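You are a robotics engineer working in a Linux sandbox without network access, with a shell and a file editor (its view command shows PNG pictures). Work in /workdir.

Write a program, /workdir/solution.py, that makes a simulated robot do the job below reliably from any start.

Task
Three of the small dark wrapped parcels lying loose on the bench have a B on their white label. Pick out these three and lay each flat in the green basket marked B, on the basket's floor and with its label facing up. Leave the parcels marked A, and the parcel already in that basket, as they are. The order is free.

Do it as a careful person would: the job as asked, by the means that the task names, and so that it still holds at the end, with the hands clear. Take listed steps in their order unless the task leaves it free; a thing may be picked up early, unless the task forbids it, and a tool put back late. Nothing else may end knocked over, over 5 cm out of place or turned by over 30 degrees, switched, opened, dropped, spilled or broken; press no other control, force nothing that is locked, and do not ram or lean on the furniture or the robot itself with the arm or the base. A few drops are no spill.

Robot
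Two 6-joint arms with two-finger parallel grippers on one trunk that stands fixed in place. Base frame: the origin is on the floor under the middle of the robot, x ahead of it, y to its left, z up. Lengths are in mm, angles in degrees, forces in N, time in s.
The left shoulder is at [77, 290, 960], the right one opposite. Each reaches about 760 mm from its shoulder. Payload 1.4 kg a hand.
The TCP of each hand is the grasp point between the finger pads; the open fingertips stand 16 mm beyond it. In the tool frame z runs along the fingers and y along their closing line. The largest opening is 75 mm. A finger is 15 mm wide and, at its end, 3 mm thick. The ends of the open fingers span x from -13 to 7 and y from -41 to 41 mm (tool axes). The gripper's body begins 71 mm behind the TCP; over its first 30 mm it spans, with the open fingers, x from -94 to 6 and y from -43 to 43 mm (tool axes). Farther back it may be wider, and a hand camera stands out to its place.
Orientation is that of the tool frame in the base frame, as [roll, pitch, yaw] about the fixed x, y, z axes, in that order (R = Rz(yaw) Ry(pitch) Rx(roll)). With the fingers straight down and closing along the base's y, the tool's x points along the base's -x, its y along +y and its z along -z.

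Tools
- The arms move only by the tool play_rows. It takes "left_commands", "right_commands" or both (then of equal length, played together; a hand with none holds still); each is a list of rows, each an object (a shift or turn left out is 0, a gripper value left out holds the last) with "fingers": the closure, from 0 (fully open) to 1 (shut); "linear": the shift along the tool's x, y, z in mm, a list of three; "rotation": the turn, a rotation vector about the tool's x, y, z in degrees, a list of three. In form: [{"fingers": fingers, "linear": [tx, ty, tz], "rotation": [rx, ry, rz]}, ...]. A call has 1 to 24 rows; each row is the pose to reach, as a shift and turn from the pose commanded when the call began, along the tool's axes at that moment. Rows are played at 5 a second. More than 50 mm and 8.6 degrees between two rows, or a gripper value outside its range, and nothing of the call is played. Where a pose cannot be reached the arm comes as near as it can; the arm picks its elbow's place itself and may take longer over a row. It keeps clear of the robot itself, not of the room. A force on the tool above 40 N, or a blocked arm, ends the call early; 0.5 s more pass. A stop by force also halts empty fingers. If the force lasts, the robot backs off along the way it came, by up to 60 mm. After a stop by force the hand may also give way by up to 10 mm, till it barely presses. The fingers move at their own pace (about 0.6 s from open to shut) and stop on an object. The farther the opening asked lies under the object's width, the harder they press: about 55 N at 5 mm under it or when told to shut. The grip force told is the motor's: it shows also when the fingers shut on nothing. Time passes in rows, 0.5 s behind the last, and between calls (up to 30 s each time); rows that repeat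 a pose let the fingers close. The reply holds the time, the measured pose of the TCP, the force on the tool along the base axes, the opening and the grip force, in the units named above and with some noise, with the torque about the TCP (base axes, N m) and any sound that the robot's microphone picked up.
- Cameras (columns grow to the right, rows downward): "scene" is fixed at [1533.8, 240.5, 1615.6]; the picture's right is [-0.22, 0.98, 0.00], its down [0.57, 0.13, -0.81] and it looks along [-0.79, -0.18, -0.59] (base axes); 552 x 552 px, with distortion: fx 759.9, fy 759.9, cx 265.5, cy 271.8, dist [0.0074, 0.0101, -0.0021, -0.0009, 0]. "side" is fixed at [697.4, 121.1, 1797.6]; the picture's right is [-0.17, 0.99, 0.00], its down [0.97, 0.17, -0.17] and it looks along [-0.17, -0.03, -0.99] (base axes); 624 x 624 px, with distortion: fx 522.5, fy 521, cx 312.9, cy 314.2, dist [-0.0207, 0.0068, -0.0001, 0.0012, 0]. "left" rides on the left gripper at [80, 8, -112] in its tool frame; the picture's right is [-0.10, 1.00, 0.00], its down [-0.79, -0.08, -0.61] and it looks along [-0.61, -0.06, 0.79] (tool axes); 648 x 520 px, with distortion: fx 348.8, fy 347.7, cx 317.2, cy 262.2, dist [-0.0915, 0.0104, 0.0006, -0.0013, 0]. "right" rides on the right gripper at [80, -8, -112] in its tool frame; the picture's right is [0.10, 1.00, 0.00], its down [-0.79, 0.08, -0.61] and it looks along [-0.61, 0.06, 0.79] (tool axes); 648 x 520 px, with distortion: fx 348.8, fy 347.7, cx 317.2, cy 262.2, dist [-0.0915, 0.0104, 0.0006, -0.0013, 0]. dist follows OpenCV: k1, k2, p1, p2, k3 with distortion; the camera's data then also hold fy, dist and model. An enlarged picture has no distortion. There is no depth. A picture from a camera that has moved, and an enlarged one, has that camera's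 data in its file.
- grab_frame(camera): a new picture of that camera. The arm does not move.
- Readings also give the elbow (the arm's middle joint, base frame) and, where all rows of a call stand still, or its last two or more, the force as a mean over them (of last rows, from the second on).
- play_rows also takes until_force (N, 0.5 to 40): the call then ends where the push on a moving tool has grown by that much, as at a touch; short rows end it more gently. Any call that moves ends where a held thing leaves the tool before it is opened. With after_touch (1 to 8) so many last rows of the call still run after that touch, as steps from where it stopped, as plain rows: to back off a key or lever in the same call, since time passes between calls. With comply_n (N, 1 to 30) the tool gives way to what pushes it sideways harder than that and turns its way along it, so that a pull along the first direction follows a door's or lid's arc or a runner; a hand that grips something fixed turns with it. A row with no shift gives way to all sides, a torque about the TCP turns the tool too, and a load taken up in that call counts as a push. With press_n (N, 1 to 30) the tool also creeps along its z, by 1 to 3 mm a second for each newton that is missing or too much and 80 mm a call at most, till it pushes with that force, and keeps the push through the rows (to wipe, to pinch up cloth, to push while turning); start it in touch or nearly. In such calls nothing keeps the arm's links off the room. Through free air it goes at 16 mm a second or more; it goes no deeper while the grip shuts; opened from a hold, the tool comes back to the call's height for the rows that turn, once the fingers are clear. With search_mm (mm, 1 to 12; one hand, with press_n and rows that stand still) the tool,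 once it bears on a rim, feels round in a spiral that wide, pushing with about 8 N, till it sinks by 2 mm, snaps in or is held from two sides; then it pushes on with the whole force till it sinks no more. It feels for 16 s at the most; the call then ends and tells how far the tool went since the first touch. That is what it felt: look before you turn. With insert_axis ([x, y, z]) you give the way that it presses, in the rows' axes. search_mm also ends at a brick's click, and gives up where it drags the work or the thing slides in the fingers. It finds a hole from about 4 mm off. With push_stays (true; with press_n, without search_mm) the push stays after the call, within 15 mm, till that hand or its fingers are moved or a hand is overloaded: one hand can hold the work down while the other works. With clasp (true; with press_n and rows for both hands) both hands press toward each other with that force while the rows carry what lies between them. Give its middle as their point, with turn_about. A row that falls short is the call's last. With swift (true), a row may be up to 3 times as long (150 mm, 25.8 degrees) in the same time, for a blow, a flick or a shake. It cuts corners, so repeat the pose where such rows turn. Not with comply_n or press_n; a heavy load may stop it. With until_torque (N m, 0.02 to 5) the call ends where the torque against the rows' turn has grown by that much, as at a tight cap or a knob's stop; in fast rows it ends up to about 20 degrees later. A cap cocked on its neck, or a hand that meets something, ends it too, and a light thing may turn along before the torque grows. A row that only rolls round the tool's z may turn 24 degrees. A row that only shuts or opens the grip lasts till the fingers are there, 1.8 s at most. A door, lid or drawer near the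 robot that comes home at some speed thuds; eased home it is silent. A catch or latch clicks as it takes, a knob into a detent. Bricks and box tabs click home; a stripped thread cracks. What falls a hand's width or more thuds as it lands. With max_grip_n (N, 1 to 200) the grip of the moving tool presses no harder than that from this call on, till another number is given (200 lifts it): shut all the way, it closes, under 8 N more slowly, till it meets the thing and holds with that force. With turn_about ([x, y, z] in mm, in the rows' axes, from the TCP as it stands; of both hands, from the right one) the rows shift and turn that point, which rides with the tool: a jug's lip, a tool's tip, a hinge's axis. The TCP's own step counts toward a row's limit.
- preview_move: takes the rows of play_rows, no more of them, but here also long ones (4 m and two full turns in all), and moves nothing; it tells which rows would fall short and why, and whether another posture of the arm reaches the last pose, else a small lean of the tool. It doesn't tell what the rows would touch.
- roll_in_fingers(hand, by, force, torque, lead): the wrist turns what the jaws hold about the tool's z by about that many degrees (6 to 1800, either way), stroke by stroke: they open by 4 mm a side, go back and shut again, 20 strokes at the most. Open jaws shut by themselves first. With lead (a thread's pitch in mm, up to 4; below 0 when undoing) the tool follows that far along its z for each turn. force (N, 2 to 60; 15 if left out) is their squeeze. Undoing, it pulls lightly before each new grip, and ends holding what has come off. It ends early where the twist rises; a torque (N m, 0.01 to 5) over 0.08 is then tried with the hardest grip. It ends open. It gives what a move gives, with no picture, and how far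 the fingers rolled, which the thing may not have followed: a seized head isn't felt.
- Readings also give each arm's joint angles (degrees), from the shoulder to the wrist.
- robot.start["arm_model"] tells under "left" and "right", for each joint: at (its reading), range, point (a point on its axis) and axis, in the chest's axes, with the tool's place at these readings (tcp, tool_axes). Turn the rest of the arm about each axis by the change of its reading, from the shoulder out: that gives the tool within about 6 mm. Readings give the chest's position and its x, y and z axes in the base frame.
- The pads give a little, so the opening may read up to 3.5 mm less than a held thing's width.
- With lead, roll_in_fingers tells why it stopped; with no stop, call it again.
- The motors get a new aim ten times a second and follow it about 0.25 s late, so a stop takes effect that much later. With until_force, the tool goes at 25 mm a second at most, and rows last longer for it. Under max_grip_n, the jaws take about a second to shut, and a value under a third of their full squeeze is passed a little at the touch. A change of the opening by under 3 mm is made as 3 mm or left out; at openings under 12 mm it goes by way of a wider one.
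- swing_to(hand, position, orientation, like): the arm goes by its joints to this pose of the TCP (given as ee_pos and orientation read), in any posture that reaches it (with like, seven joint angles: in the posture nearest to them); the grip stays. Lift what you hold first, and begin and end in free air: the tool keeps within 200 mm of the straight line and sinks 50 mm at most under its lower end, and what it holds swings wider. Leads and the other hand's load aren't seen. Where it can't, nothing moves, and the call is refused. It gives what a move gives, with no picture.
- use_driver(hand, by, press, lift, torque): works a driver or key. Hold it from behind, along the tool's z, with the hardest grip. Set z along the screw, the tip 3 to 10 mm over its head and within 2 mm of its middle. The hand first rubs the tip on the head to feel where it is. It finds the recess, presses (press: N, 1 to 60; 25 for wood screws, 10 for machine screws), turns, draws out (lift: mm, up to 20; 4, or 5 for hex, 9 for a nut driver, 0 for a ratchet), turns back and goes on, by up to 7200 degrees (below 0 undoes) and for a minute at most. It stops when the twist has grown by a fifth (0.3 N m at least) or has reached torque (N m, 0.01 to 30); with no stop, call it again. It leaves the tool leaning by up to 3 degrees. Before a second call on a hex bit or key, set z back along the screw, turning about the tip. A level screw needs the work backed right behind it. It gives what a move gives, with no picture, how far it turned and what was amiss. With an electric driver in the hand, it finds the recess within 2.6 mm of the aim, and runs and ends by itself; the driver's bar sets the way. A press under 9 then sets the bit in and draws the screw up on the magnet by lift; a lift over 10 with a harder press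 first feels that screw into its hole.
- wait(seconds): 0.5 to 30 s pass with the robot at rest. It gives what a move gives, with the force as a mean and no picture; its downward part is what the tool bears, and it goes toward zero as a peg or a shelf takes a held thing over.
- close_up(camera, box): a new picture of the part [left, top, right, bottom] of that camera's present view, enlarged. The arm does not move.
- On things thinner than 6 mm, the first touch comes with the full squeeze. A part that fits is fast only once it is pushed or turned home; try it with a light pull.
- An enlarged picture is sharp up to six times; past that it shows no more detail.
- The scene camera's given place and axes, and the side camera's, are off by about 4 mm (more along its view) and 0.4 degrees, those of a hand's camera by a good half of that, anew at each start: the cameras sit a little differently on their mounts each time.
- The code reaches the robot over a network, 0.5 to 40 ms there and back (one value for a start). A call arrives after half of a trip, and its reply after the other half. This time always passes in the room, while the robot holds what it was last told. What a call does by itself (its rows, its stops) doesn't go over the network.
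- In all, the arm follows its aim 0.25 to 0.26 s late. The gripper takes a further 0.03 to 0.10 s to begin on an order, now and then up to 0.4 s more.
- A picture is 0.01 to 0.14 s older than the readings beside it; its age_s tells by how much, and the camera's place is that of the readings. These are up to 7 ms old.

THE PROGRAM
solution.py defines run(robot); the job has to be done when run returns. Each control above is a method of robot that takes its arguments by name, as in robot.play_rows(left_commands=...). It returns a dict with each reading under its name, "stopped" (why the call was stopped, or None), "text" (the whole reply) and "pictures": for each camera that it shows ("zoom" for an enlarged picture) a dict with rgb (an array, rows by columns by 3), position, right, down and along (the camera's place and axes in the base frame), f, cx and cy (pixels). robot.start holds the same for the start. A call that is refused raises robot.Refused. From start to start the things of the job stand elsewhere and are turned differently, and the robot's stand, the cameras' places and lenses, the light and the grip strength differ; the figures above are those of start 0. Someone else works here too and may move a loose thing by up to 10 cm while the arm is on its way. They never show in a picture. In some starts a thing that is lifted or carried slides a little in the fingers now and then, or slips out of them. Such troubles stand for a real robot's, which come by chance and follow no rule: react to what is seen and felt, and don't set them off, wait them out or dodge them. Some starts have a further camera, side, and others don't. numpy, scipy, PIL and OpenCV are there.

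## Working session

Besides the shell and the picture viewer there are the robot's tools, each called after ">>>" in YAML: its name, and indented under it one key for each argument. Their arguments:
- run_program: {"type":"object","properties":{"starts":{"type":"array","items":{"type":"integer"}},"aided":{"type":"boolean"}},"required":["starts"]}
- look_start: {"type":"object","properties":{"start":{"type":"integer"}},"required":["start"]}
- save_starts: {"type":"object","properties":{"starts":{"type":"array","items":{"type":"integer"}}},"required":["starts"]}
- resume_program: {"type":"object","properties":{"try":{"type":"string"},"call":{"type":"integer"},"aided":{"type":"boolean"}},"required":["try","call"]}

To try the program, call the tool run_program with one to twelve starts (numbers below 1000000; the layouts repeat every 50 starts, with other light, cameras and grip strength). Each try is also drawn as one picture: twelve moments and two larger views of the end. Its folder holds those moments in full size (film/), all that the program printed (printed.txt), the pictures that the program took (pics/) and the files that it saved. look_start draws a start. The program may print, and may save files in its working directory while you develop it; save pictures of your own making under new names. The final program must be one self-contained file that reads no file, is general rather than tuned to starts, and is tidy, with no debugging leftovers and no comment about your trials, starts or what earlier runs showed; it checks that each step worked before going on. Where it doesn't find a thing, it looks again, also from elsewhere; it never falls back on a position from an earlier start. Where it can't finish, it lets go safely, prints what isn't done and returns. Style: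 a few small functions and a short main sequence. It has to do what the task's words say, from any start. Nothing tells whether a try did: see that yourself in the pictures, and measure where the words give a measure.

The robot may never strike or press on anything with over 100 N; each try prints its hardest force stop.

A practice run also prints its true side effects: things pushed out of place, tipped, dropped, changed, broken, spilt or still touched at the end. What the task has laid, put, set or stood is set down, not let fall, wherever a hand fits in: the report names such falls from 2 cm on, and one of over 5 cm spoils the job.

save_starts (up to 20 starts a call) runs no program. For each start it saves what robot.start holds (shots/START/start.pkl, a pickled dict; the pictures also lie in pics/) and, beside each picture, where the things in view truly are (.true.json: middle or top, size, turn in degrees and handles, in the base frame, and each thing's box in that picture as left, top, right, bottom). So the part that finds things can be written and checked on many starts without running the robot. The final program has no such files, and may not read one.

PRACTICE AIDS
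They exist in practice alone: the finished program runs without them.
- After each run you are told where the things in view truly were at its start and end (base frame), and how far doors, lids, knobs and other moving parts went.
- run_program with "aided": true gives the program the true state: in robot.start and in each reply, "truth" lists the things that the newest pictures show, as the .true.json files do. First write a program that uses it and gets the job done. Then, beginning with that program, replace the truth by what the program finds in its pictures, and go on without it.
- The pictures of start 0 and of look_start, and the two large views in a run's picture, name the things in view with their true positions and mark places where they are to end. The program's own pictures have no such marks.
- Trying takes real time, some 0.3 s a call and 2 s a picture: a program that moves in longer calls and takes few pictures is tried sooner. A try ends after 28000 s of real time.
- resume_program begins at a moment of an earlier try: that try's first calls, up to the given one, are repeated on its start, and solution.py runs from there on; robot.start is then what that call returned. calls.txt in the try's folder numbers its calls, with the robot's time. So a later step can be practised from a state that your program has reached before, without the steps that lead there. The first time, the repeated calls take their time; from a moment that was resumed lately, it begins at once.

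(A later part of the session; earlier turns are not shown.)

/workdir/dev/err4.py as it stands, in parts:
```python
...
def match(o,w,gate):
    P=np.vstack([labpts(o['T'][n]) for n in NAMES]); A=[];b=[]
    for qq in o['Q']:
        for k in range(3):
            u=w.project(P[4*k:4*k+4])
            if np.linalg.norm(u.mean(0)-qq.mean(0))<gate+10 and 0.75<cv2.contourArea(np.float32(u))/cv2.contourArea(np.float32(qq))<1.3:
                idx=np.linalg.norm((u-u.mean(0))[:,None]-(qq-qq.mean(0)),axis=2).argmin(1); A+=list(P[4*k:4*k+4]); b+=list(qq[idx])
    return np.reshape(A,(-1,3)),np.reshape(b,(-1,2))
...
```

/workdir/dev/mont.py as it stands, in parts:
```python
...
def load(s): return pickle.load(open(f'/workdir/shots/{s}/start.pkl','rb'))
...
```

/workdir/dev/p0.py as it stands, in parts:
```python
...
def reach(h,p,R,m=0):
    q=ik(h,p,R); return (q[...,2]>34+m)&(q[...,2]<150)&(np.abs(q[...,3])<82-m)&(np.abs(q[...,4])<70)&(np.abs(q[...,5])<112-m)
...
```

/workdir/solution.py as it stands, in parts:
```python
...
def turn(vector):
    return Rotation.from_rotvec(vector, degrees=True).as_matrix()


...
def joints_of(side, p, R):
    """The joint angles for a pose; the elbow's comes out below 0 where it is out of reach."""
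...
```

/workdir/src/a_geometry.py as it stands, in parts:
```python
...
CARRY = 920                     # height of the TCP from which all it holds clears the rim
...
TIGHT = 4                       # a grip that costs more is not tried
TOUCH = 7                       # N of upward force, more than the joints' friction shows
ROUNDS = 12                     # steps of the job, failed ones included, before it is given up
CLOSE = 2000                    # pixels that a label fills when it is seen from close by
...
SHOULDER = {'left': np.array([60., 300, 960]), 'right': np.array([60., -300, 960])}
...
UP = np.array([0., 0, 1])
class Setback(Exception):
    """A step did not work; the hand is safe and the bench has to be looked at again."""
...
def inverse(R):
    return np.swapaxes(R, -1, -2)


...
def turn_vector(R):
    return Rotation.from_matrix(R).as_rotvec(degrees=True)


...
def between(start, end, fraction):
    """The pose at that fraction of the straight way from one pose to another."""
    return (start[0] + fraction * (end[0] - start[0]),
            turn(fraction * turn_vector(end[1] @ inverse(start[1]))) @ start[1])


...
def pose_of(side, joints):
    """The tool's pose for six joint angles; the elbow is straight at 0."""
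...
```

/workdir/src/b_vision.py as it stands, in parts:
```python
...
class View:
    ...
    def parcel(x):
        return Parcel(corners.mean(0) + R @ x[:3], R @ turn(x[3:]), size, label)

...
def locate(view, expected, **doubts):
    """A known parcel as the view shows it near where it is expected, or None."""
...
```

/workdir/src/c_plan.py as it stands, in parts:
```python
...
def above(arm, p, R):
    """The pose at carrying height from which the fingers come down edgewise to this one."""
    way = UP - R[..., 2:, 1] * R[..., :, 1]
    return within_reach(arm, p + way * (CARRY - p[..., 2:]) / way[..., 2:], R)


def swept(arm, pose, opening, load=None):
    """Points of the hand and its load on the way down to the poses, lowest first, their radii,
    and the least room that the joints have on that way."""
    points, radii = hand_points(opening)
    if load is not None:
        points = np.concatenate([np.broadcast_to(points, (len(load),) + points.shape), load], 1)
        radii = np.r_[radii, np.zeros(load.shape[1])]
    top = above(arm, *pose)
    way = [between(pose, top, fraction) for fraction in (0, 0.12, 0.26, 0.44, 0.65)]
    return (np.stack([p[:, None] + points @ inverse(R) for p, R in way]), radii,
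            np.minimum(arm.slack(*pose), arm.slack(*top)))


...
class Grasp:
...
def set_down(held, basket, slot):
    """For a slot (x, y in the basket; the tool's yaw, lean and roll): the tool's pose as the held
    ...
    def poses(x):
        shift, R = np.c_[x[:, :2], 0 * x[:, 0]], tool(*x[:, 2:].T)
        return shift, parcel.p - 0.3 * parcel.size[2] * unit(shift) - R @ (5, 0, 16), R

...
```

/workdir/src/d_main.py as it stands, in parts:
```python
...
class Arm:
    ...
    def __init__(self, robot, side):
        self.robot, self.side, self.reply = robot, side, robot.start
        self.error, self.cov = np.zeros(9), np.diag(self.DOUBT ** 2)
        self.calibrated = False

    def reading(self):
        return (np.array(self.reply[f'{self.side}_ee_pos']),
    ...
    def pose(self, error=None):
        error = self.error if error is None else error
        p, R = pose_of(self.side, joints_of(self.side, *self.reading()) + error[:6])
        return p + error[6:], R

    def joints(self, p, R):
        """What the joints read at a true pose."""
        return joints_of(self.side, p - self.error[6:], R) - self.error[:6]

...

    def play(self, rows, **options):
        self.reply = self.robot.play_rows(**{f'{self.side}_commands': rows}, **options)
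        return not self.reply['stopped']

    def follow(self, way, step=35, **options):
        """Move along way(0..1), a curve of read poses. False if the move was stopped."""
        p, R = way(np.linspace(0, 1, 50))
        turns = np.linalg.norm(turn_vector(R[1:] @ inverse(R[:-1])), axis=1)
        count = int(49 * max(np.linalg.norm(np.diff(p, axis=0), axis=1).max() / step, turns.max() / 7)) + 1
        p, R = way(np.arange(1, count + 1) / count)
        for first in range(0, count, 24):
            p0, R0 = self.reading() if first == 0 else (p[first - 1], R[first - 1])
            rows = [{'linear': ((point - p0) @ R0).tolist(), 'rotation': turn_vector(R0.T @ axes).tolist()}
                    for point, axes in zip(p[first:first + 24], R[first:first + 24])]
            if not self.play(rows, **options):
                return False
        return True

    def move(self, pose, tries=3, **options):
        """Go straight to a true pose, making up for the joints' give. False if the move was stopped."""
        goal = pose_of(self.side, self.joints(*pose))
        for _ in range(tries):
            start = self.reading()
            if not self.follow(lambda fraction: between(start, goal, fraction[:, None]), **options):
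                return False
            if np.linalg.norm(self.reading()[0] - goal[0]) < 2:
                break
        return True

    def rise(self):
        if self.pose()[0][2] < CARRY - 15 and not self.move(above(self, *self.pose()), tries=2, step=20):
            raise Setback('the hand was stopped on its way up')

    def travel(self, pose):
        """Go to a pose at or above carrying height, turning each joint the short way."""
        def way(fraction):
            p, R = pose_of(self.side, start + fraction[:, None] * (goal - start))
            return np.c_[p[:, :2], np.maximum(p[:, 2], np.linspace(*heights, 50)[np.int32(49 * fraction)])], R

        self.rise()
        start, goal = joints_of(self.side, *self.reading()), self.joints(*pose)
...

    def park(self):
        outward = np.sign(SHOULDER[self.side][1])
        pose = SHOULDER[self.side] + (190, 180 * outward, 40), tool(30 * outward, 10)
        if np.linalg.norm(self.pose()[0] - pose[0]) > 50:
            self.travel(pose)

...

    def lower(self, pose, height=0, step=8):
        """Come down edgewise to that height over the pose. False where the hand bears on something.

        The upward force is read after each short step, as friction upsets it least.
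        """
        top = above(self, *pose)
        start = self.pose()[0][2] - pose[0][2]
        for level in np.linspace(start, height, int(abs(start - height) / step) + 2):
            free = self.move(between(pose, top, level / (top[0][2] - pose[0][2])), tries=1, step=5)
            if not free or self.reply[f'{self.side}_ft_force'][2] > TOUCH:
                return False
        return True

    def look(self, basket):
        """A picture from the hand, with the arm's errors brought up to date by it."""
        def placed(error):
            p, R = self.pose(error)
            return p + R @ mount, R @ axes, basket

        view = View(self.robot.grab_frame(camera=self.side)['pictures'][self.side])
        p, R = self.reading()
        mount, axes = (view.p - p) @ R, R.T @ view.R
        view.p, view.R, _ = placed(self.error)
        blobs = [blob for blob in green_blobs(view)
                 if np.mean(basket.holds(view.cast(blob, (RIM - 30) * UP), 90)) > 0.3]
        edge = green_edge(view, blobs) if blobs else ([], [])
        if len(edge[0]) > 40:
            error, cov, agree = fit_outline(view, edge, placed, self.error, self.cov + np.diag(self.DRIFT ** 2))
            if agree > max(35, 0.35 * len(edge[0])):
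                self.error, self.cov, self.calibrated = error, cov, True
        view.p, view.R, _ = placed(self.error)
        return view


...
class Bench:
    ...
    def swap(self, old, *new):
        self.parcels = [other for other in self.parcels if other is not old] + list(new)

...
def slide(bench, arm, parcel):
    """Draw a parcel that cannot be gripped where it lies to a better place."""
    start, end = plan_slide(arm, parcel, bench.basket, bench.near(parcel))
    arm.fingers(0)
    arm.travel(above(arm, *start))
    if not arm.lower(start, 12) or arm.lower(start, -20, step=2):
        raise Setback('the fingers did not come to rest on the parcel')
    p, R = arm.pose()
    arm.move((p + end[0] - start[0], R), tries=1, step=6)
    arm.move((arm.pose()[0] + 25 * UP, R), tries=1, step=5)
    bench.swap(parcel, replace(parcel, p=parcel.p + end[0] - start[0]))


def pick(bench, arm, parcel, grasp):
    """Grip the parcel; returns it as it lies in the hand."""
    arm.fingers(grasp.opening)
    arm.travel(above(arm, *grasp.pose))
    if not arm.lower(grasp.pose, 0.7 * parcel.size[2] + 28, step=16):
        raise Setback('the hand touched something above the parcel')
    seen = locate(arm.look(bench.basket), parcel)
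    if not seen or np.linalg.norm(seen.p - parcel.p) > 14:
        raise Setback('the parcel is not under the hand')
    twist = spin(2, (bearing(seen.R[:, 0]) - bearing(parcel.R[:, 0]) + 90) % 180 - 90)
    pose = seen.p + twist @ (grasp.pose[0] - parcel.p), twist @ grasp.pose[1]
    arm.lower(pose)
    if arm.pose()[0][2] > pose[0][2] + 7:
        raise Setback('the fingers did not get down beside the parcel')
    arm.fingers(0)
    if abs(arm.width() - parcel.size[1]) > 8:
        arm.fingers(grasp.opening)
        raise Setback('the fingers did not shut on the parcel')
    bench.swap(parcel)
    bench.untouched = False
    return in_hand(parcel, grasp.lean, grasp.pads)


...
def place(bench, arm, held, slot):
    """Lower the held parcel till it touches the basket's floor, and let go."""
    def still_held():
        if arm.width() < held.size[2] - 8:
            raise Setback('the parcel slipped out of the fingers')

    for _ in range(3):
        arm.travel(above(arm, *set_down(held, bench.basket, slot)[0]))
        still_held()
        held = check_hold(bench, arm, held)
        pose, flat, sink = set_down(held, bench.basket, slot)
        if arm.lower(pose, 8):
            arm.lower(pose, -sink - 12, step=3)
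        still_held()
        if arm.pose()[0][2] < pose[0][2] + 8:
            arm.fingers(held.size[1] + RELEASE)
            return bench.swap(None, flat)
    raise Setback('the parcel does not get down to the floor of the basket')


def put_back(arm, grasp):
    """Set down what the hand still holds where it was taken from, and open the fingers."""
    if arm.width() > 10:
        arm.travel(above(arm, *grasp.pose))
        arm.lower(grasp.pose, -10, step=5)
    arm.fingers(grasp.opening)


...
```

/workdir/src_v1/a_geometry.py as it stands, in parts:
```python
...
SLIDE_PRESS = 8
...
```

```bash
cd /workdir && cat > dev/lg.sh <<'E'
#!/bin/bash
# lg.sh run-dir [width]: log without the move lines
grep -v '      \. ' $1/log.txt | sed -E 's/ +/ /g; s/ ba\[[^]]*\]y-?[0-9]+t[0-9]+//; s/\.0([],])/\1/g' | cut -c1-${2:-200}
E
chmod +x dev/lg.sh; dev/lg.sh runs/007_start1 230
```

```text
 3 3 note <loose 109 [ 564.3 -230.6 790.8] y-127 t0> 
 4 3 note <loose 109 [ 564.3 -230.8 790.4] y53 t0> 
 5 3 note <loose 86 [541.2 245.8 782.5] y156 t0> <loose 78 [412.3 262.8 771.9] y165 t0> 
 7 8 look right d[-1.8 5.3 10.4] err[ 1.3 -2.2 0.9 -2.7 0.2 -4.5 -6.2 -2.4 -1.1] agree (154, 181) 
 7 8 note <loose 109 [ 562.2 -230.6 791.5] y53 t0> 
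 9 10 look right d[-0.9 -6. -2.4] err[ 0.4 -1.4 0.3 -3.2 -0.2 -5.3 -12.2 -3.2 -0.7] agree (125, 148) 
 9 10 note <loose 109 [ 564.1 -230.7 790.8] y53 t0> 
 12 17 look left d[-1. 5.3 -7.4] err[ 0.6 1.3 -0.4 2.3 -0.2 -1.6 3.9 -1.6 0.8] agree (137, 173) 
 12 17 note <loose 86 [537.8 244. 781. ] y-23 t0> 
 14 19 look left d[ 0.8 -4.1 2.7] err[ 0.3 0.4 0.2 2.4 0. -1.7 8.1 -3.5 0.7] agree (89, 90) 
 14 19 note <loose 86 [538.8 246.4 782.2] y156 t0> 
 16 21 look left d[-0.2 -0.2 0. ] err[ 0.2 0.4 0.2 2.4 -0. -1.6 8.2 -3.5 0.8] agree (76, 104) 
 16 21 note <loose 86 [537. 246.3 782.8] y156 t0> <loose 78 [410.7 263.5 771.4] y166 t0> 
 16 21 survey B[592.1 -23.2] <resident 131 [671.5 6.5 800.2] y88 t0> <loose 109 [ 564.1 -230.7 790.8] y53 t0> <loose 86 [537. 246.3 782.8] y156 t0> <loose 78 [410.7 263.5 771.4] y166 t0> others [(721, -345), (520, 545), (824, -242
 18 22 look left d[-0.2 0.4 0.2] err[ 0.2 0.4 0.2 2.5 -0.1 -1.6 8. -3.2 0.9] agree (78, 106) 
 18 22 note <loose 86 [537.1 246.3 783.2] y156 t0> <loose 78 [411.6 263.7 770.7] y165 t0> 
 18 22 plan_layout cost 2.8 grasp 0.3 [404.3 265.6 769.6] [-14.7 25. 0. ] open 70.0 slot [ -1.6 50.4 -78.3 24.4 10. ] [3s]
 29 39 look left d[ 0.2 1.2 -1.6] err[ 0.2 0.7 0.1 2.5 0.2 -1.6 8.3 -1.4 0.2] agree (81, 101) 
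 29 39 locate <loose 78 [409.3 265. 771.3] y-15 t0> 
 37 48 pick 8 [408, 269, 762]y-15t0 9 [539, 249, 767]y-24t0 11[561, -227, 771]y53t0 [24s]
 41 53 look left d[ 3.5 2.3 -0.6] err[ 0.6 0.5 0.8 2.3 0.2 -1.2 11. -2.9 1.8] agree (110, 160) 
 41 53 locate <loose 78 [573. 27. 932.7] y-78 t14> 
 41 53 check_hold was [-7.3 0. 2.2] -155 now [-8.3 0. 0.7] -155 
 71 83 place [591.6 32. 776.1] <released 78 [590.4 27.2 777. ] y-78 t0> 8 [587, 32, 765]y-78t0 9 [539, 249, 767]y-24t0 11[561, -227, 771]y53t0 8 [842, -234, 761]y-56t0 11[738, -375, 779]y-143t18 [59s]
 71 83 handle_next [89s]
 76 91 note <settled 78 [584.2 28.5 778.7] y104 t0> <loose 109 [ 564.3 -230.7 790.7] y-127 t0> 
 76 91 survey B[592.1 -23.2] <resident 131 [671.5 6.5 800.2] y88 t0> <loose 86 [537.1 246.3 783.2] y156 t0> <settled 78 [584.2 28.5 778.7] y104 t0> <loose 109 [ 564.3 -230.7 790.7] y-127 t0> others [(721, -345), (520, 545), (824, 
 78 94 look left d[ 1.4 -1.3 2. ] err[ 0.6 0.5 0.4 2.2 0.4 -1.2 10.6 -3.6 2.2] agree (81, 93) 
 78 94 note <loose 86 [540.9 245.6 781.5] y156 t0> 
 78 94 plan_layout cost 1.7 grasp 0.6 [534.4 248.5 774.7] [-24.1 15. 0. ] open 75.0 slot [-88.3 41. -0.3 15.5 -2.2] 
 88 108 look left d[-0.9 -0.7 -0.5] err[ 0.6 0.6 0.6 2.3 0.5 -1.3 10.8 -3.5 2.6] agree (95, 130) 
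 88 108 locate <loose 86 [539.6 247. 779.8] y-24 t2> 
 97 118 pick 8 [577, 33, 765]y-75t0 9 [539, 249, 767]y-24t0 11[561, -227, 771]y53t0 [20s]
 101 122 look left d[-0.2 1.2 -0.8] err[ 0.7 0.6 0.7 2.3 0.5 -1.3 10.7 -3.5 2.5] agree (103, 110) 
 101 122 locate NONE 
 101 122 check_hold was [-8.6 0. -4.8] -165 now [-8.6 0. -4.8] -165 UNSEEN 
 131 149 place [496.9 17.7 770.4] <released 86 [503.7 17.6 787. ] y-0 t0> 8 [577, 33, 765]y-75t0 9 [507, 21, 770]y0t0 11[561, -227, 771]y53t0 8 [842, -234, 761]y-56t0 [49s]
 131 149 handle_next [75s]
 136 157 note <settled 86 [509.7 18.5 786.5] y180 t0> <settled 78 [584.1 28.5 778.7] y104 t0> <loose 109 [ 564.3 -230.6 790.7] y-127 t0> 
 136 157 survey B[592.1 -23.2] <resident 131 [671.5 6.5 800.2] y88 t0> <settled 86 [509.7 18.5 786.5] y180 t0> <settled 78 [584.1 28.5 778.7] y104 t0> <loose 109 [ 564.3 -230.6 790.7] y-127 t0> others [(721, -345), (520, 545), (82
 138 160 look right d[ 1. -0.8 1. ] err[ 0.3 -1.3 0.1 -3. -0.3 -5.4 -11.8 -3.6 -0.4] agree (140, 222) 
 138 160 note <loose 109 [ 565.1 -231.4 791.4] y53 t0> <settled 86 [507. 13.8 791.2] y-180 t0> <settled 78 [581.2 24.7 781.2] y105 t0> 
 138 160 plan_layout cost 0.7 grasp 0.5 [ 560.7 -237.5 777. ] [53.1 25. 5. ] open 75.0 slot [-69.4 -48.8 5.4 25.9 -4.1] 
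 148 173 look right d[-2.3 -4. -6.5] err[ -0.1 -0.3 -0.5 -3.3 -0.9 -5.5 -15.6 -5.7 -0.7] agree (124, 243) 
 148 173 locate <loose 109 [ 565.7 -229. 787.2] y-127 t1> 
 158 184 pick 8 [577, 33, 765]y-75t0 9 [506, 22, 770]y0t0 11[563, -228, 771]y52t0 11[738, -375, 779]y-143t18 8 [842, -234, 761]y-56t0 11[782, -414, 763]y-133t0 8 [983, -292, 763]y-145t0 [23s]
 162 189 look right d[-0.6 2. 0.4] err[ 0.2 -0.1 -0.7 -3.4 -0.9 -5.4 -16.4 -6.4 -0.6] agree (106, 151) 
 162 189 locate NONE 
 162 189 check_hold was [-12.9 0. -9.9] -155 now [-12.9 0. -9.9] -155 UNSEEN 
 191 216 place [518.5 -70.5 775.1] <released 109 [522.9 -72.2 796. ] y5 t0> 8 [577, 33, 765]y-75t0 9 [507, 22, 770]y0t0 11[523, -68, 775]y5t0 8 [842, -234, 761]y-56t0 11[738, -375, 779]y-143t18 11[782, -414, 763]y-133t0 [51s]
 191 216 handle_next [80s]
 196 224 note <settled 86 [509.7 18.6 786.6] y180 t0> <settled 109 [526. -71.5 794.1] y-174 t0> <settled 78 [584.2 28.6 778.9] y104 t0> 
 196 224 survey B[592.1 -23.2] <resident 131 [671.5 6.5 800.2] y88 t0> <settled 86 [509.7 18.6 786.6] y180 t0> <settled 109 [526. -71.5 794.1] y-174 t0> <settled 78 [584.2 28.6 778.9] y104 t0> others [(721, -345), (520, 545), (824
```

View /workdir/runs/007_start1/film.png

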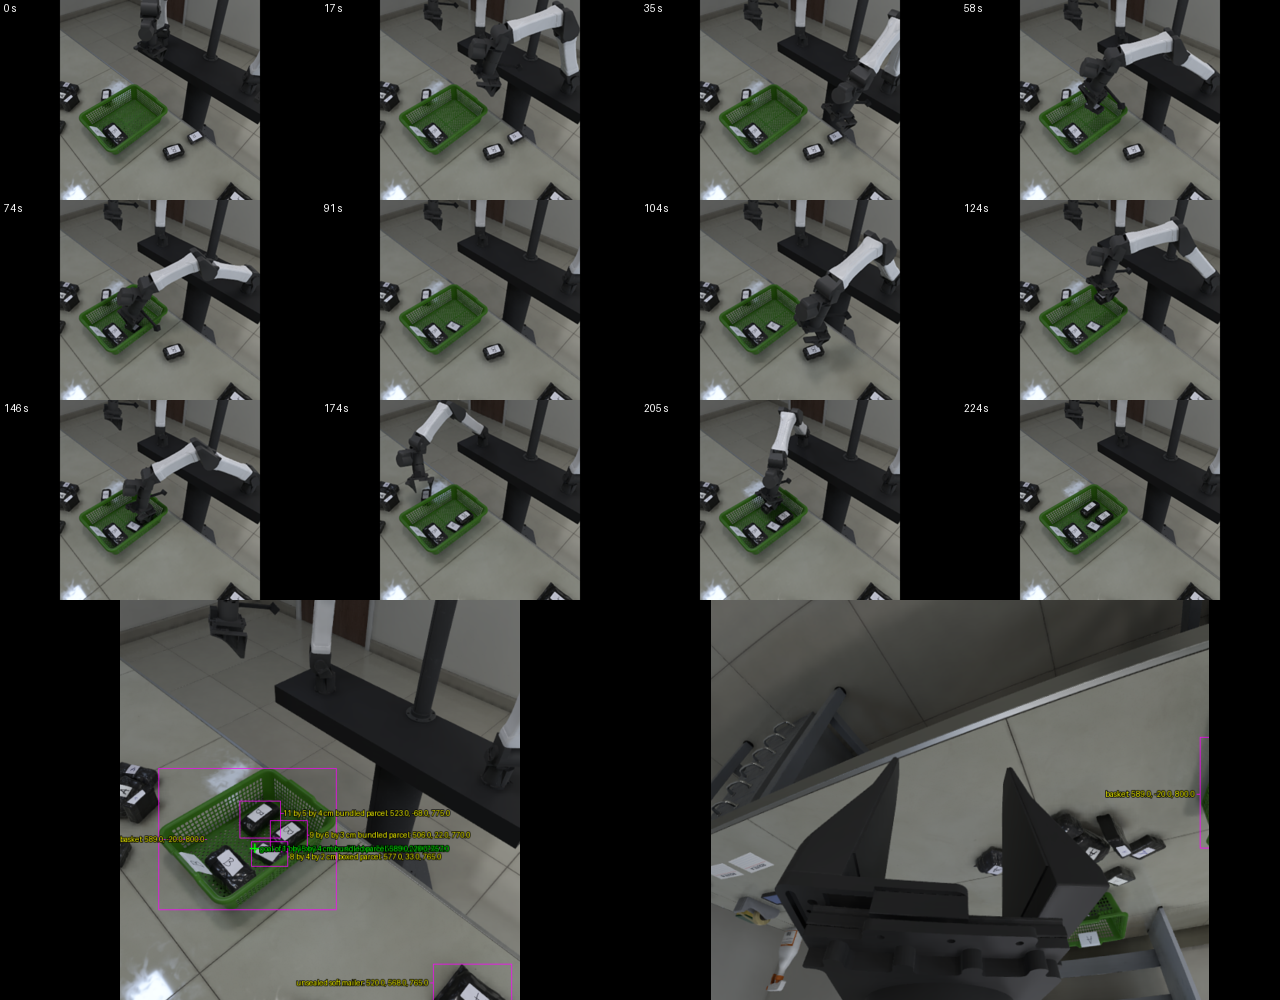

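```bash
cd /workdir && sed -E 's/ +/ /g' runs/007_start1/log.txt | awk '($1>=57 && $1<=74) || ($1>=122 && $1<=133) || ($1>=184 && $1<=193)' | grep ' \. ' | cut -c1-130; python - <<'E'
import pickle,numpy as np
L=pickle.load(open('/workdir/runs/007_start1/log.pkl','rb'))[1]
for i in range(66,74):
    r=L[i][2]
    print(i+1,r.get('left_orientation'),[ (t['centre'],t['yaw'],t['tilt']) for t in r.get('truth',[]) if t['name'].startswith('8 by')][:1])
E
ls -la --time-style=full-iso runs/007_start1/solution.py runs/007_start1/log.txt
```

```text
 57 69 . l 3 [ 5.7 -2.1 9.8] [578.5, 24.3, 817.7] F [0.7, -1.8, -0.3] w 42.7 18.6 
 58 70 . l 2 [2.4 1.9 4.7] [581.3, 24.5, 814.8] F [-9.5, 3.8, 1.1] w 42.7 18.1 
 59 71 . l 2 [ 4.7 -0.6 8.7] [582.2, 26.0, 803.9] F [0.4, -0.3, 0.4] w 42.7 18.8 
 60 72 . l 2 [2.3 0.5 6.9] [587.7, 24.8, 798.0] F [6.2, -2.4, -0.1] w 42.7 18.5 
 61 73 . l 1 [ 0.7 -3.1 -1.1] [582.8, 27.0, 788.8] F [6.9, -4.6, -0.7] w 42.7 18.5 
 62 74 . l 2 [-4.3 3.2 -4.4] [583.2, 26.5, 789.1] F [4.0, -3.0, -0.2] w 42.7 18.6 
 63 74 . l 1 [-2.5 2.7 -1.8] [584.4, 25.6, 792.7] F [-5.3, 2.2, -1.8] w 42.7 18.7 
 64 75 . l 1 [1.2 0.7 3.1] [585.3, 25.8, 793.0] F [-2.6, 1.6, -1.7] w 42.7 18.2 
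 65 76 . l 2 [ 2.5 -0.4 5.8] [589.8, 23.8, 797.2] F [-13.0, 6.3, 0.1] w 42.7 18.3 
 66 77 . l 3 [ 7.7 -5.6 9.7] [589.3, 23.7, 787.6] F [2.8, -1.6, 1.5] w 42.7 17.9 
 67 78 . l 2 [ 4.8 -2.9 4. ] [590.1, 24.7, 786.9] F [2.0, -2.5, 1.5] w 42.7 18.1 
 68 79 . l 2 [ 4.9 -3.8 6.2] [590.8, 23.4, 786.4] F [8.6, -4.1, 4.7] w 42.7 18.8 
 69 80 . l 3 [ 7.1 -4.3 7.5] [591.2, 24.2, 784.7] F [-1.7, 0.0, 6.5] w 42.7 18.3 
 70 81 . l 3 [ 6.9 -4.6 8.8] [591.0, 24.1, 784.1] F [-0.2, 0.2, 9.0] w 42.7 18.1 
 71 83 . l 3 0.3 [592.1, 23.6, 787.5] F [-0.6, 0.9, 0.3] w 53.7 0.0 ["left hand out of reach, approached as far as the arm can: ro
 72 85 . l 8 [ -65.9 6.8 -131.9] [549.8, 32.8, 878.4] F [-3.2, 2.7, -2.9] w 53.7 0.0 
 73 86 . l 3 [-37.3 25. -35.3] [564.1, 18.6, 949.3] F [-0.2, 0.1, 0.0] w 53.7 0.1 
 74 91 . l 23 [ 387.6 -180.1 -377.7] [251.8, 487.8, 1008.3] F [3.1, 1.6, 2.3] w 53.7 0.0 
 122 142 . l 1 [-0.7 -0.8 0.1] [495.0, 12.2, 795.8] F [-9.5, 7.9, 0.6] w 56.4 20.7 
 123 142 . l 1 [-0.5 -0.7 2.2] [495.7, 11.6, 794.4] F [1.1, 0.2, -0.7] w 56.4 20.7 
 124 143 . l 1 [ 0.6 -0.2 3.2] [496.0, 11.7, 791.3] F [-3.9, 2.6, -0.2] w 56.4 20.4 
 125 144 . l 1 [ 0.7 -0.5 2.8] [495.7, 11.6, 788.8] F [-4.7, 3.5, 0.3] w 56.4 20.4 
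 126 144 . l 1 [ 0.4 -0.5 3.1] [496.4, 11.1, 785.7] F [-5.1, 4.3, 1.2] w 56.4 20.6 
 127 145 . l 1 [ 0.9 -0.2 2.6] [497.8, 10.2, 783.8] F [-7.6, 5.9, -0.3] w 56.4 20.9 
 128 146 . l 1 [2.5 0.6 2.8] [498.5, 9.4, 784.0] F [4.2, -3.2, 2.7] w 56.4 20.6 
 129 147 . l 2 [4.1 1.4 5.3] [497.9, 9.6, 783.1] F [-1.4, 0.8, 4.1] w 56.4 20.2 
 130 148 . l 2 [4.1 1.2 7.3] [497.9, 9.5, 782.5] F [-6.9, 4.9, 5.4] w 56.4 20.6 
 131 149 . l 3 0.1 [496.9, 10.0, 777.1] F [-2.4, 1.3, 4.4] w 67.5 0.0 
 132 151 . l 8 [ -45.1 -1.5 -144.7] [492.1, 16.5, 904.2] F [-1.0, 0.7, -3.0] w 67.5 0.0 
 133 152 . l 2 [-11.9 -2.5 -21.2] [495.0, 16.6, 928.2] F [6.6, -4.6, -0.7] w 67.5 0.0 
 184 209 . r 1 [-0. 0.8 3.3] [517.9, -71.8, 783.5] F [-4.6, -2.4, 0.2] w 50.5 18.0 
 185 210 . r 2 [ 4.1 -0.8 5.7] [518.8, -71.3, 779.0] F [0.3, 0.5, 0.9] w 50.5 18.0 
 186 211 . r 2 [ 4.3 -1.6 3.7] [515.5, -73.7, 773.1] F [-6.8, -4.0, 0.4] w 50.5 18.1 
 187 212 . r 1 [-0. 0.3 2.1] [515.2, -74.4, 771.4] F [-6.8, -3.4, 1.7] w 50.5 17.4 
 188 213 . r 1 [0.1 0.9 3.1] [515.6, -74.2, 771.1] F [-5.7, -2.0, 2.4] w 50.5 17.9 
 189 214 . r 2 [1.4 0.7 5.3] [520.7, -72.1, 770.0] F [-4.1, -3.1, 3.1] w 50.2 21.1 
 190 215 . r 2 [ 6.9 -1.5 4.9] [520.5, -72.1, 769.9] F [-3.4, -2.1, 3.8] w 50.2 21.3 
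 191 216 . r 3 0.2 [520.0, -72.6, 768.3] F [-4.1, -2.7, 4.2] w 60.2 0.0 
 192 218 . r 8 [ -57.8 -0.2 -131.9] [519.3, -68.0, 886.2] F [3.2, 1.1, -0.6] w 60.2 0.0 
 193 219 . r 2 [-12. 4.3 -23.2] [520.2, -60.6, 913.1] F [1.4, 0.0, -1.5] w 60.2 0.1 
67 [164.8, 25.9, 93.7] [([588.0, 33.0, 768.0], -79.0, 10)]
68 [164.7, 25.9, 93.6] [([589.0, 32.0, 768.0], -79.0, 10)]
69 [164.6, 26.0, 93.7] [([590.0, 32.0, 768.0], -79.0, 10)]
70 [164.6, 25.9, 93.8] [([590.0, 32.0, 768.0], -79.0, 10)]
71 [164.4, 26.1, 93.6] [([587.0, 32.0, 765.0], -78.0, 0)]
72 [162.2, 27.5, 92.4] [([577.0, 33.0, 765.0], -75.0, 0)]
73 [158.3, 29.7, 91.0] [([577.0, 33.0, 765.0], -75.0, 0)]
74 [177.8, 13.0, -152.8] [([577.0, 33.0, 765.0], -75.0, 0)]
-rw-r--r-- 1 agent agent 23017 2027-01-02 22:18:01.060110693 +0000 runs/007_start1/log.txt
-rw-r--r-- 1 agent agent 51586 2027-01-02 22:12:58.303682382 +0000 runs/007_start1/solution.py
```

```bash
cd /workdir && cat > dev/cmd.py <<'E'
import sys,pickle; sys.path.insert(0,'/workdir')
import numpy as np
from solution import pose_of,joints_of,turn,Rotation
np.set_printoptions(suppress=True,precision=1,linewidth=200,sign=' ')
def track(f):
    S,L=pickle.load(open(f,'rb'))
    rd=lambda r,h:(np.array(r[h+'_ee_pos']),Rotation.from_euler('xyz',r[h+'_orientation'],degrees=True).as_matrix())
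    C={h:rd(S,h) for h in('left','right')}
    for i,(n,k,r) in enumerate(L):
        if n!='play_rows': continue
        h='left' if 'left_commands' in k else 'right'; row=k[h+'_commands'][-1]
        p,R=C[h]; C[h]=p+R@row.get('linear',np.zeros(3)),R@turn(row.get('rotation',np.zeros(3)))
        yield i+1,h,C[h],rd(r,h),r
if __name__=='__main__':
    for i,h,c,m,r in track(sys.argv[1]):
        if int(sys.argv[2])<=i<=int(sys.argv[3]):
            qc,qm=joints_of(h,*c),joints_of(h,*m)
            print(i,h[0],qm,'cmd-read',qc-qm,c[0]-m[0],r[h+'_ft_force'][2],[l[:150] for l in r['text'].split('\n') if 'reach' in l or 'short' in l] or '')
E
python dev/cmd.py runs/007_start1/log.pkl 40 75
```

```text
40 l [-28.5  49.2  33.9  64.9  11.3  50.7] cmd-read [-0.   0.8 -1.5  1.   0.6  0.6] [ 0.3 -2.1 -0.6] -3.5 
42 l [-28.8  49.3  35.   65.8  12.4  51.1] cmd-read [-0.3 -0.2 -1.   0.3  0.3  0.1] [ 0.1 -4.7  7.7] -4.5 
43 l [-29.   49.4  34.8  65.2  12.4  51. ] cmd-read [-0.4 -0.9  0.4 -0.8  0.1 -0.2] [ 0.  -4.5  7.7] 0.2 
44 l [-28.9  49.4  36.4  63.5  12.4  50.9] cmd-read [-0.3 -1.   0.8 -1.3 -0.1 -0.3] [ 0.8 -3.9  6.8] 1.6 
45 l [-28.9  49.5  37.7  61.4  12.3  50.8] cmd-read [-0.2 -0.5  0.4 -0.6 -0.2 -0.2] [ 0.  -1.9  3.2] 0.2 
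46 l [-28.9  49.7  38.4  60.7  12.3  50.8] cmd-read [ 0.   0.4 -0.  -0.2 -0.1 -0.1] [ 0.5  0.3 -4. ] 0.5 
47 l [-28.7  50.7  38.9  60.2  12.3  50.9] cmd-read [ 0.2  1.1 -0.5 -0.1 -0.   0.1] [ 1.9  0.9 -7.2] -0.9 
48 l [-28.6  52.7  38.6  59.8  12.3  50.9] cmd-read [ 0.3  0.5 -0.4 -0.5  0.   0.3] [ 3.9  0.8 -1.3] 0.4 
49 l [-28.5  52.7  38.8  58.3  12.3  50.9] cmd-read [ 0.4  0.6 -0.1 -0.2  0.2  0.7] [ 2.6  2.8 -5. ] 0.5 
50 l [-28.3  53.5  39.7  57.4  12.4  51.4] cmd-read [ 0.4  0.9 -0.7  0.3  0.3  0.6] [ 2.3  2.6 -5.2] 0.9 
51 l [-28.1  54.5  40.1  57.   12.5  51.9] cmd-read [ 0.3  1.1 -1.5  0.4  0.3  0.2] [ 3.7  0.2 -2.2] -2.0 
52 l [-28.1  56.2  38.   57.1  12.5  51.8] cmd-read [ 0.3  0.5 -0.2 -0.3  0.4 -0.1] [ 1.6  0.8 -3. ] -1.5 
53 l [-28.1  56.6  38.9  55.8  12.5  51.6] cmd-read [ 0.3  0.4  0.1 -0.3  0.5 -0.1] [ 0.8  1.6 -4.1] 0.3 
54 l [-27.9  57.3  39.8  54.9  12.8  51.7] cmd-read [ 0.3  0.6 -0.7 -0.1  0.3 -0.1] [ 2.8  1.  -2.2] -1.0 
55 l [-27.7  58.8  38.4  54.7  12.7  51.7] cmd-read [ 0.2  0.4 -0.3 -0.2  0.2  0. ] [ 1.9  0.8 -2.3] 0.1 
56 l [-27.7  59.3  38.5  54.   12.8  51.7] cmd-read [ 0.2  0.8 -0.3 -0.2  0.1  0.2] [ 1.1  1.2 -5.8] 1.0 
57 l [-27.7  61.3  37.6  54.   12.8  51.7] cmd-read [ 0.2  0.3  0.  -0.6  0.   0.4] [ 2.6  1.6 -2.5] -0.3 
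58 l [-27.6  61.9  37.4  53.5  12.8  52.3] cmd-read [ 0.3  0.5  0.1 -0.8 -0.   0.2] [ 2.8  2.  -4.3] 1.1 
59 l [-27.4  63.   37.5  52.5  12.8  52.3] cmd-read [ 0.3  0.7 -0.6 -0.4 -0.   0.1] [ 3.7  1.1 -3.1] 0.4 
60 l [-27.3  65.3  34.5  53.2  12.8  52.4] cmd-read [ 0.2  0.   1.  -1.1  0.  -0. ] [ 0.6  1.7 -4.1] -0.1 
61 l [-27.3  65.2  36.4  52.3  12.8  52.3] cmd-read [ 0.1 -0.9  0.8 -0.9  0.1 -0.2] [ 2.1  0.   5. ] -0.7 
62 l [-27.3  65.2  36.5  52.   12.8  52.2] cmd-read [ 0.1 -1.3  0.4 -0.5  0.1 -0.1] [ 3.7 -1.  11.1] -0.2 
63 l [-27.4  65.1  36.   52.4  12.7  52.1] cmd-read [ 0.2 -1.1  0.1 -0.5  0.2  0.1] [ 4.7 -1.1 10.9] -1.8 
64 l [-27.3  65.1  35.8  52.3  12.8  52.1] cmd-read [ 0.2 -0.5 -0.3 -0.6  0.3  0.3] [ 5.4 -1.3  7.5] -1.7 
65 l [-27.2  65.4  34.7  52.3  13.   52.5] cmd-read [ 0.2  0.4  0.  -0.7  0.2  0.2] [ 2.1  0.5 -2.9] 0.1 
66 l [-27.3  66.   35.6  50.8  13.   52.4] cmd-read [ 0.2  1.1 -0.9  0.7  0.1  0.3] [-0.2  2.5 -6.4] 1.5 
67 l [-27.1  67.   33.7  52.4  13.2  52.5] cmd-read [ 0.1  1.3 -0.2  0.4 -0.2  0.1] [ -2.9   3.6 -12. ] 1.5 
68 l [-27.2  67.3  33.1  52.6  13.1  52.5] cmd-read [ 0.2  1.5  0.8 -0.2 -0.4  0.1] [ -5.9   6.2 -19.8] 4.7 
69 l [-27.1  67.3  33.7  51.9  13.1  52.4] cmd-read [ 0.2  2.4  0.9 -0.1 -0.6  0.1] [ -8.9   8.3 -28.6] 6.5 
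70 l [-27.2  67.3  33.7  51.9  13.   52.3] cmd-read [ 0.2  3.6  0.6 -0.1 -0.6  0.3] [-11.4  10.6 -39.6] 9.0 
71 l [-27.1  67.2  33.3  52.2  13.1  52.4] cmd-read [ 0.2  3.8  1.  -0.4 -0.8  0.2] [-12.5  11.1 -43. ] 0.3 ["left hand out of reach, approached as far as the arm can: row 1 (row 1: the arm can't take that pose from this posture; short by 0.0 mm and 4.0 degree"]
72 l [-28.3  46.3  52.7  51.1  12.8  51.5] cmd-read [ -0.7   7.1 -16.6  12.1  -1.2  -0.7] [10.1 -9.3 12. ] -2.9 
73 l [-28.9  46.8  37.4  61.6  12.4  50.4] cmd-read [ -0.6  20.9 -40.2  24.5  -1.2  -0.4] [ 11.4 -10.3  -6.2] 0.0 
74 l [42.8 -3.3 86.8 83.4  1.3 15.1] cmd-read [ -6.5   2.7 -11.6  10.   -5.9  -6.2] [ 12.  -13.4  39.5] 2.3 
```

```bash
cd /workdir && python - <<'E'
import pickle,numpy as np
L=pickle.load(open('/workdir/runs/007_start1/log.pkl','rb'))[1]
import re
for i in (69,70,71,72):
    t=L[i][2]['text'].split('\n')
    print(i+1,[l for l in t if not re.match(r'(right|chest|left_(moment|finger|elbow|grip)|truth)',l)][:9], L[i][2]['stopped'])
print([k for k in L[70][2]])
E
python dev/cmd.py runs/007_start1/log.pkl 135 196 | cut -c1-150 | awk 'NR%2==0'
```

```text
70 ['time: 81.4', 'left_ee_pos: [591.0, 24.1, 784.1]', 'left_orientation: [164.6, 25.9, 93.8]', 'left_ft_force: [-0.2, 0.2, 9.0]', 'left_joint angles: [27.1, 67.4, 0.0, 47.3, 38.2, 76.9, -52.4]', "left joints allow a turn about the tool's z of: [60.0, -170.0]"] None
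71 ['time: 82.8', 'left_ee_pos: [592.1, 23.6, 787.5]', 'left_orientation: [164.4, 26.1, 93.6]', 'left_ft_force: [-0.6, 0.9, 0.3]', 'left_mean force: [-1.6, 0.85, 0.71]', 'left_joint angles: [27.1, 67.2, 0.0, 47.2, 38.4, 76.8, -52.5]', "left hand out of reach, approached as far as the arm can: row 1 (row 1: the arm can't take that pose from this posture; short by 0.0 mm and 4.0 degrees)", "left joints allow a turn about the tool's z of: [60.0, -170.0]"] None
72 ['time: 84.9', 'left_ee_pos: [549.8, 32.8, 878.4]', 'left_orientation: [162.2, 27.5, 92.4]', 'left_ft_force: [-3.2, 2.7, -2.9]', 'left_joint angles: [28.3, 46.3, 0.0, 66.5, 37.3, 77.2, -51.5]', "left joints allow a turn about the tool's z of: [60.0, -170.0]"] None
73 ['time: 86.0', 'left_ee_pos: [564.1, 18.6, 949.3]', 'left_orientation: [158.3, 29.7, 91.0]', 'left_ft_force: [-0.2, 0.1, 0.0]', 'left_joint angles: [28.9, 46.8, 0.0, 51.2, 47.8, 77.6, -50.5]', "left joints allow a turn about the tool's z of: [60.0, -170.0]"] None
['stopped', 'text', 'time', 'left_ee_pos', 'left_orientation', 'left_ft_force', 'left_mean force', 'left_moment', 'left_gripper_width', 'left_finger_force', 'left_joint angles', 'left_elbow', 'left hand out of reach, approached as far as the arm can', 'right_ee_pos', 'right_orientation', 'right_ft_force', 'right_mean force', 'right_moment', 'right_gripper_width', 'right_finger_force', 'right_joint angles', 'right_elbow', "left joints allow a turn about the tool's z of", 'chest position', 'chest axes', 'truth', 'pictures']
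139 r [ 8.  30.6 65.3 72.4 -0.4  5.6] cmd-read [-0.1  1.  -0.8 -0.1  0.3  0. ] [ 3.5 -1.3 -3.2] -1.5 
141 r [  2.3  44.3  47.6  67.2 -22.6 -41.6] cmd-read [-0.   0.2  0.5 -0.7 -0.3 -0. ] [ 0.7  0.4 -3.1] 1.6 
143 r [  2.4  46.9  49.5  65.7 -22.5 -41. ] cmd-read [ 0.3  0.3  0.3 -0.3  0.2  0.3] [-1.3  2.3 -4. ] -1.8 
145 r [  2.8  49.7  50.6  64.3 -22.1 -41. ] cmd-read [ 0.2  1.  -0.9  0.2  0.3  0.3] [ 1.2  1.1 -4.5] 0.0 
147 r [  2.9  52.8  50.1  63.  -21.8 -40.6] cmd-read [ 0.2  1.  -0.8  0.2  0.   0.1] [ 0.3  1.8 -4.9] 1.4 
150 r [  3.9  54.4  48.   63.9 -21.1 -39.9] cmd-read [ 0.1  1.  -0.4  0.2 -0.   0.2] [-1.4  0.7 -6.4] 0.2 
152 r [  3.9  56.5  48.1  63.1 -21.2 -39.6] cmd-read [ 0.2  0.8 -0.5  0.1  0.2  0.2] [-0.7  1.7 -4.9] 1.8 
154 r [  4.2  58.4  47.   63.3 -21.  -39.7] cmd-read [ 0.2  0.9 -0.7  0.   0.2  0. ] [ 0.6  1.3 -4.5] 1.1 
156 r [  4.2  60.4  45.9  62.8 -20.9 -39.6] cmd-read [ 0.1  1.1 -0.4  0.2  0.1  0. ] [-2.6  0.5 -7.4] 2.4 
158 r [  4.3  61.7  45.8  62.9 -20.7 -39.6] cmd-read [ 0.1  1.3 -1.   0.6 -0.1  0. ] [-1.7  0.8 -6.5] 0.8 
160 r [  3.1  44.3  46.   68.6 -21.7 -40.9] cmd-read [-0.1 -1.5  0.8 -0.9 -0.4 -0. ] [ 1.5 -0.2  9.9] 0.3 
163 r [ 30.1  45.5  41.2  71.1  15.   26.8] cmd-read [ 0.3  0.5 -0.6 -0.2  0.7  0.5] [ 1.9  2.8 -0.2] -3.4 
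165 r [ 30.2  46.   44.3  68.1  15.4  26.8] cmd-read [ 0.2  0.1  0.1 -0.5  0.3 -0.2] [ 1.   1.7 -0.7] -2.0 
167 r [ 30.   46.   47.4  64.9  15.2  26.6] cmd-read [ 0.1  0.5 -0.1 -0.4 -0.  -0.5] [ 1.1  0.9 -3.1] 0.8 
169 r [ 29.9  47.3  48.5  63.5  14.7  26.1] cmd-read [-0.1  0.4 -0.2 -0.6 -0.  -0.3] [ 3.1  0.2 -2. ] -0.8 
171 r [ 29.7  47.5  51.3  60.4  14.7  26. ] cmd-read [-0.1  0.8 -0.6  0.1  0.3  0. ] [ 1.6 -1.1 -3.9] 0.6 
173 r [ 29.7  49.2  51.7  59.2  15.1  26.2] cmd-read [-0.2  0.4  0.1 -0.8  0.1 -0.1] [ 2.4 -1.3 -3.8] -0.1 
175 r [ 29.5  49.4  54.7  55.6  14.9  26. ] cmd-read [-0.3  1.  -0.6  0.  -0.2 -0.2] [ 1.4 -1.6 -5.8] 1.1 
177 r [ 29.4  51.7  54.2  55.5  14.7  26. ] cmd-read [-0.3  0.4 -0.3 -0.9 -0.2 -0.5] [ 4.8 -0.3 -1.6] -0.3 
179 r [ 29.2  52.9  55.8  52.5  14.5  25.5] cmd-read [-0.2  0.5 -0.3 -0.2 -0.1 -0. ] [ 1.6 -1.  -2.7] 0.4 
181 r [ 29.1  54.6  55.8  50.7  14.5  25.5] cmd-read [-0.2  0.3 -0.1 -0.4  0.   0.1] [ 1.9 -0.8 -1.8] -0.5 
183 r [ 29.   54.7  56.1  51.1  14.4  25.6] cmd-read [-0.1  0.2 -0.6 -0.2  0.2 -0.1] [ 3.7  0.5  1.1] -0.4 
185 r [ 29.1  55.1  56.3  49.5  14.5  25.7] cmd-read [-0.1  0.7 -0.1 -0.   0.2 -0.2] [-0.2 -2.4 -5.1] 0.9 
187 r [ 29.   55.8  56.6  49.6  14.5  25.6] cmd-read [-0.2  1.  -0.8  0.1  0.1 -0.3] [ 1.7 -1.1 -4.4] 1.7 
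189 r [ 28.9  56.4  56.2  48.4  14.5  25.2] cmd-read [-0.2  1.7 -0.7  0.3 -0.1 -0.1] [ -2.   -2.5 -11.4] 3.1 
191 r [ 28.9  56.5  56.3  48.3  14.5  25.2] cmd-read [-0.1  2.2 -0.5  0.6 -0.1  0.1] [ -5.8  -4.1 -16.8] 4.2 
193 r [ 30.2  46.   42.7  68.5  15.2  26.2] cmd-read [ 0.3 -0.3 -0.9  0.4  0.2  0.4] [ 1.2  2.9  7.5] -1.5 
```

```bash
cd /workdir
python - <<'E'
d=open('/workdir/src/d_main.py').read()
d=d.replace("""        self.calibrated = False

    def reading""","""        self.calibrated, self.aim = False, self.reading()

    def reading""")
old=d[d.index('    def play(self'):d.index('    def park(self')]
new='''    def play(self, rows, **options):
        self.reply = self.robot.play_rows(**{f'{self.side}_commands': rows}, **options)
        if self.reply['stopped']:
            self.aim = self.reading()
            raise Setback(f'the {self.side} hand was stopped')

    def follow(self, way, step):
        """Move along way(0..1), a curve of read poses that starts at the last aim."""
        p, R = way(np.linspace(0, 1, 50))
        turns = np.linalg.norm(turn_vector(R[1:] @ inverse(R[:-1])), axis=1)
        count = int(49 * max(np.linalg.norm(np.diff(p, axis=0), axis=1).max() / step, turns.max() / 7)) + 1
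        p, R = way(np.arange(1, count + 1) / count)
        for first in range(0, count, 24):
            (p0, R0), poses = self.aim, list(zip(p, R))[first:first + 24]
            self.aim = poses[-1]
            self.play([{'linear': ((point - p0) @ R0).tolist(), 'rotation': turn_vector(R0.T @ axes).tolist()}
                       for point, axes in poses])

    def move(self, pose, step=7):
        """Aim straight at a true pose. The joints are soft, so the hand rests on what it meets."""
        start, goal = self.aim, pose_of(self.side, self.joints(*pose))
        self.follow(lambda fraction: between(start, goal, fraction[:, None]), step)

    def settle(self, pose):
        """Move to a pose in free air, and make up for what the joints lag behind."""
        self.move(pose, 15)
        for _ in range(2):
            if 2 < np.linalg.norm(self.reading()[0] - self.aim[0]) < 20:
                self.aim = self.reading()
                self.move(pose)

    def rise(self):
        p, R = self.pose()
        if p[2] < CARRY - 20:
            self.move(over(self, (p, R), 40))
            self.move(above(self, p, R), 20)

    def travel(self, pose):
        """Go to a pose at or above carrying height, turning each joint the short way."""
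        def way(fraction):
            p, R = pose_of(self.side, start + fraction[:, None] * (goal - start))
            return np.c_[p[:, :2], np.maximum(p[:, 2], np.interp(fraction, (0, 1), heights))], R

        self.rise()
        self.aim = self.reading()
        start, goal = joints_of(self.side, *self.aim), self.joints(*pose)
        heights = self.aim[0][2], pose_of(self.side, goal)[0][2]
        self.follow(way, 35)

'''
d=d.replace(old,new)
old=d[d.index('    def lower(self'):d.index('    def look(self')]
new='''    def height_over(self, pose):
        return self.pose()[0][2] - pose[0][2]

'''
d=d.replace(old,new)
old=d[d.index('    arm.travel(above(arm, *start))'):d.index('    bench.swap(parcel, replace(parcel, p=parcel.p + end')]
new='''    arm.travel(above(arm, *start))
    arm.settle(over(arm, start, 25))
    press = SLIDE_PRESS * np.sum((start[0] - SHOULDER[arm.side])[:2] ** 2) / 600 ** 2 * UP
    arm.move((start[0] - press, start[1]))
    if abs(arm.height_over(start)) > 10:
        raise Setback('the fingers did not come to rest on the parcel')
    arm.move((end[0] - press, end[1]))
    arm.move((end[0] + 25 * UP, end[1]))
'''
d=d.replace(old,new)
old=d[d.index('    if not arm.lower(grasp.pose, 0.7'):d.index('    seen = locate(arm.look')]
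d=d.replace(old,'''    arm.settle(over(arm, grasp.pose, 0.7 * parcel.size[2] + 28))
''')
d=d.replace('''    arm.lower(pose)
    if arm.pose()[0][2] > pose[0][2] + 7:
        raise Setback('the fingers did not get down beside the parcel')
''','''    arm.settle(over(arm, pose, 0.7 * parcel.size[2] + 15))
    arm.move(over(arm, pose, -2))
    if arm.height_over(pose) > 8:
        raise Setback('the fingers did not get down beside the parcel')
''')
d=d.replace('''        if arm.lower(pose, 8):
            arm.lower(pose, -sink - 12, step=3)
        still_held()
        if arm.pose()[0][2] < pose[0][2] + 8:
''','''        for height in (110, 55):
            arm.settle(over(arm, pose, height))
        arm.move(over(arm, pose, -10))
        still_held()
        if arm.height_over(pose) < 10:
''').replace("pose, flat, sink = set_down(held, bench.basket, slot)","pose, flat, _ = set_down(held, bench.basket, slot)")
d=d.replace('''        arm.lower(grasp.pose, -10, step=5)
''','''        arm.move(over(arm, grasp.pose, -10))
''')
open('/workdir/src/d_main.py','w').write(d)
c=open('/workdir/src/c_plan.py').read()
c=c.replace('''def swept(''','''def over(arm, pose, height):
    """The pose at that height on the way down to a pose."""
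    top = above(arm, *pose)
    return between(pose, top, min(height / (top[0][2] - pose[0][2]), 1))


def swept(''')
open('/workdir/src/c_plan.py','w').write(c)
a=open('/workdir/src/a_geometry.py').read()
a=a.replace("TOUCH = 7                       # N of upward force, more than the joints' friction shows\n","SLIDE_PRESS = 22                # how far under a parcel's top the fingers aim to draw it, 600 mm out\n")
open('/workdir/src/a_geometry.py','w').write(a)
E
dev/mk.sh debug
```

```text
1064 solution.py
```

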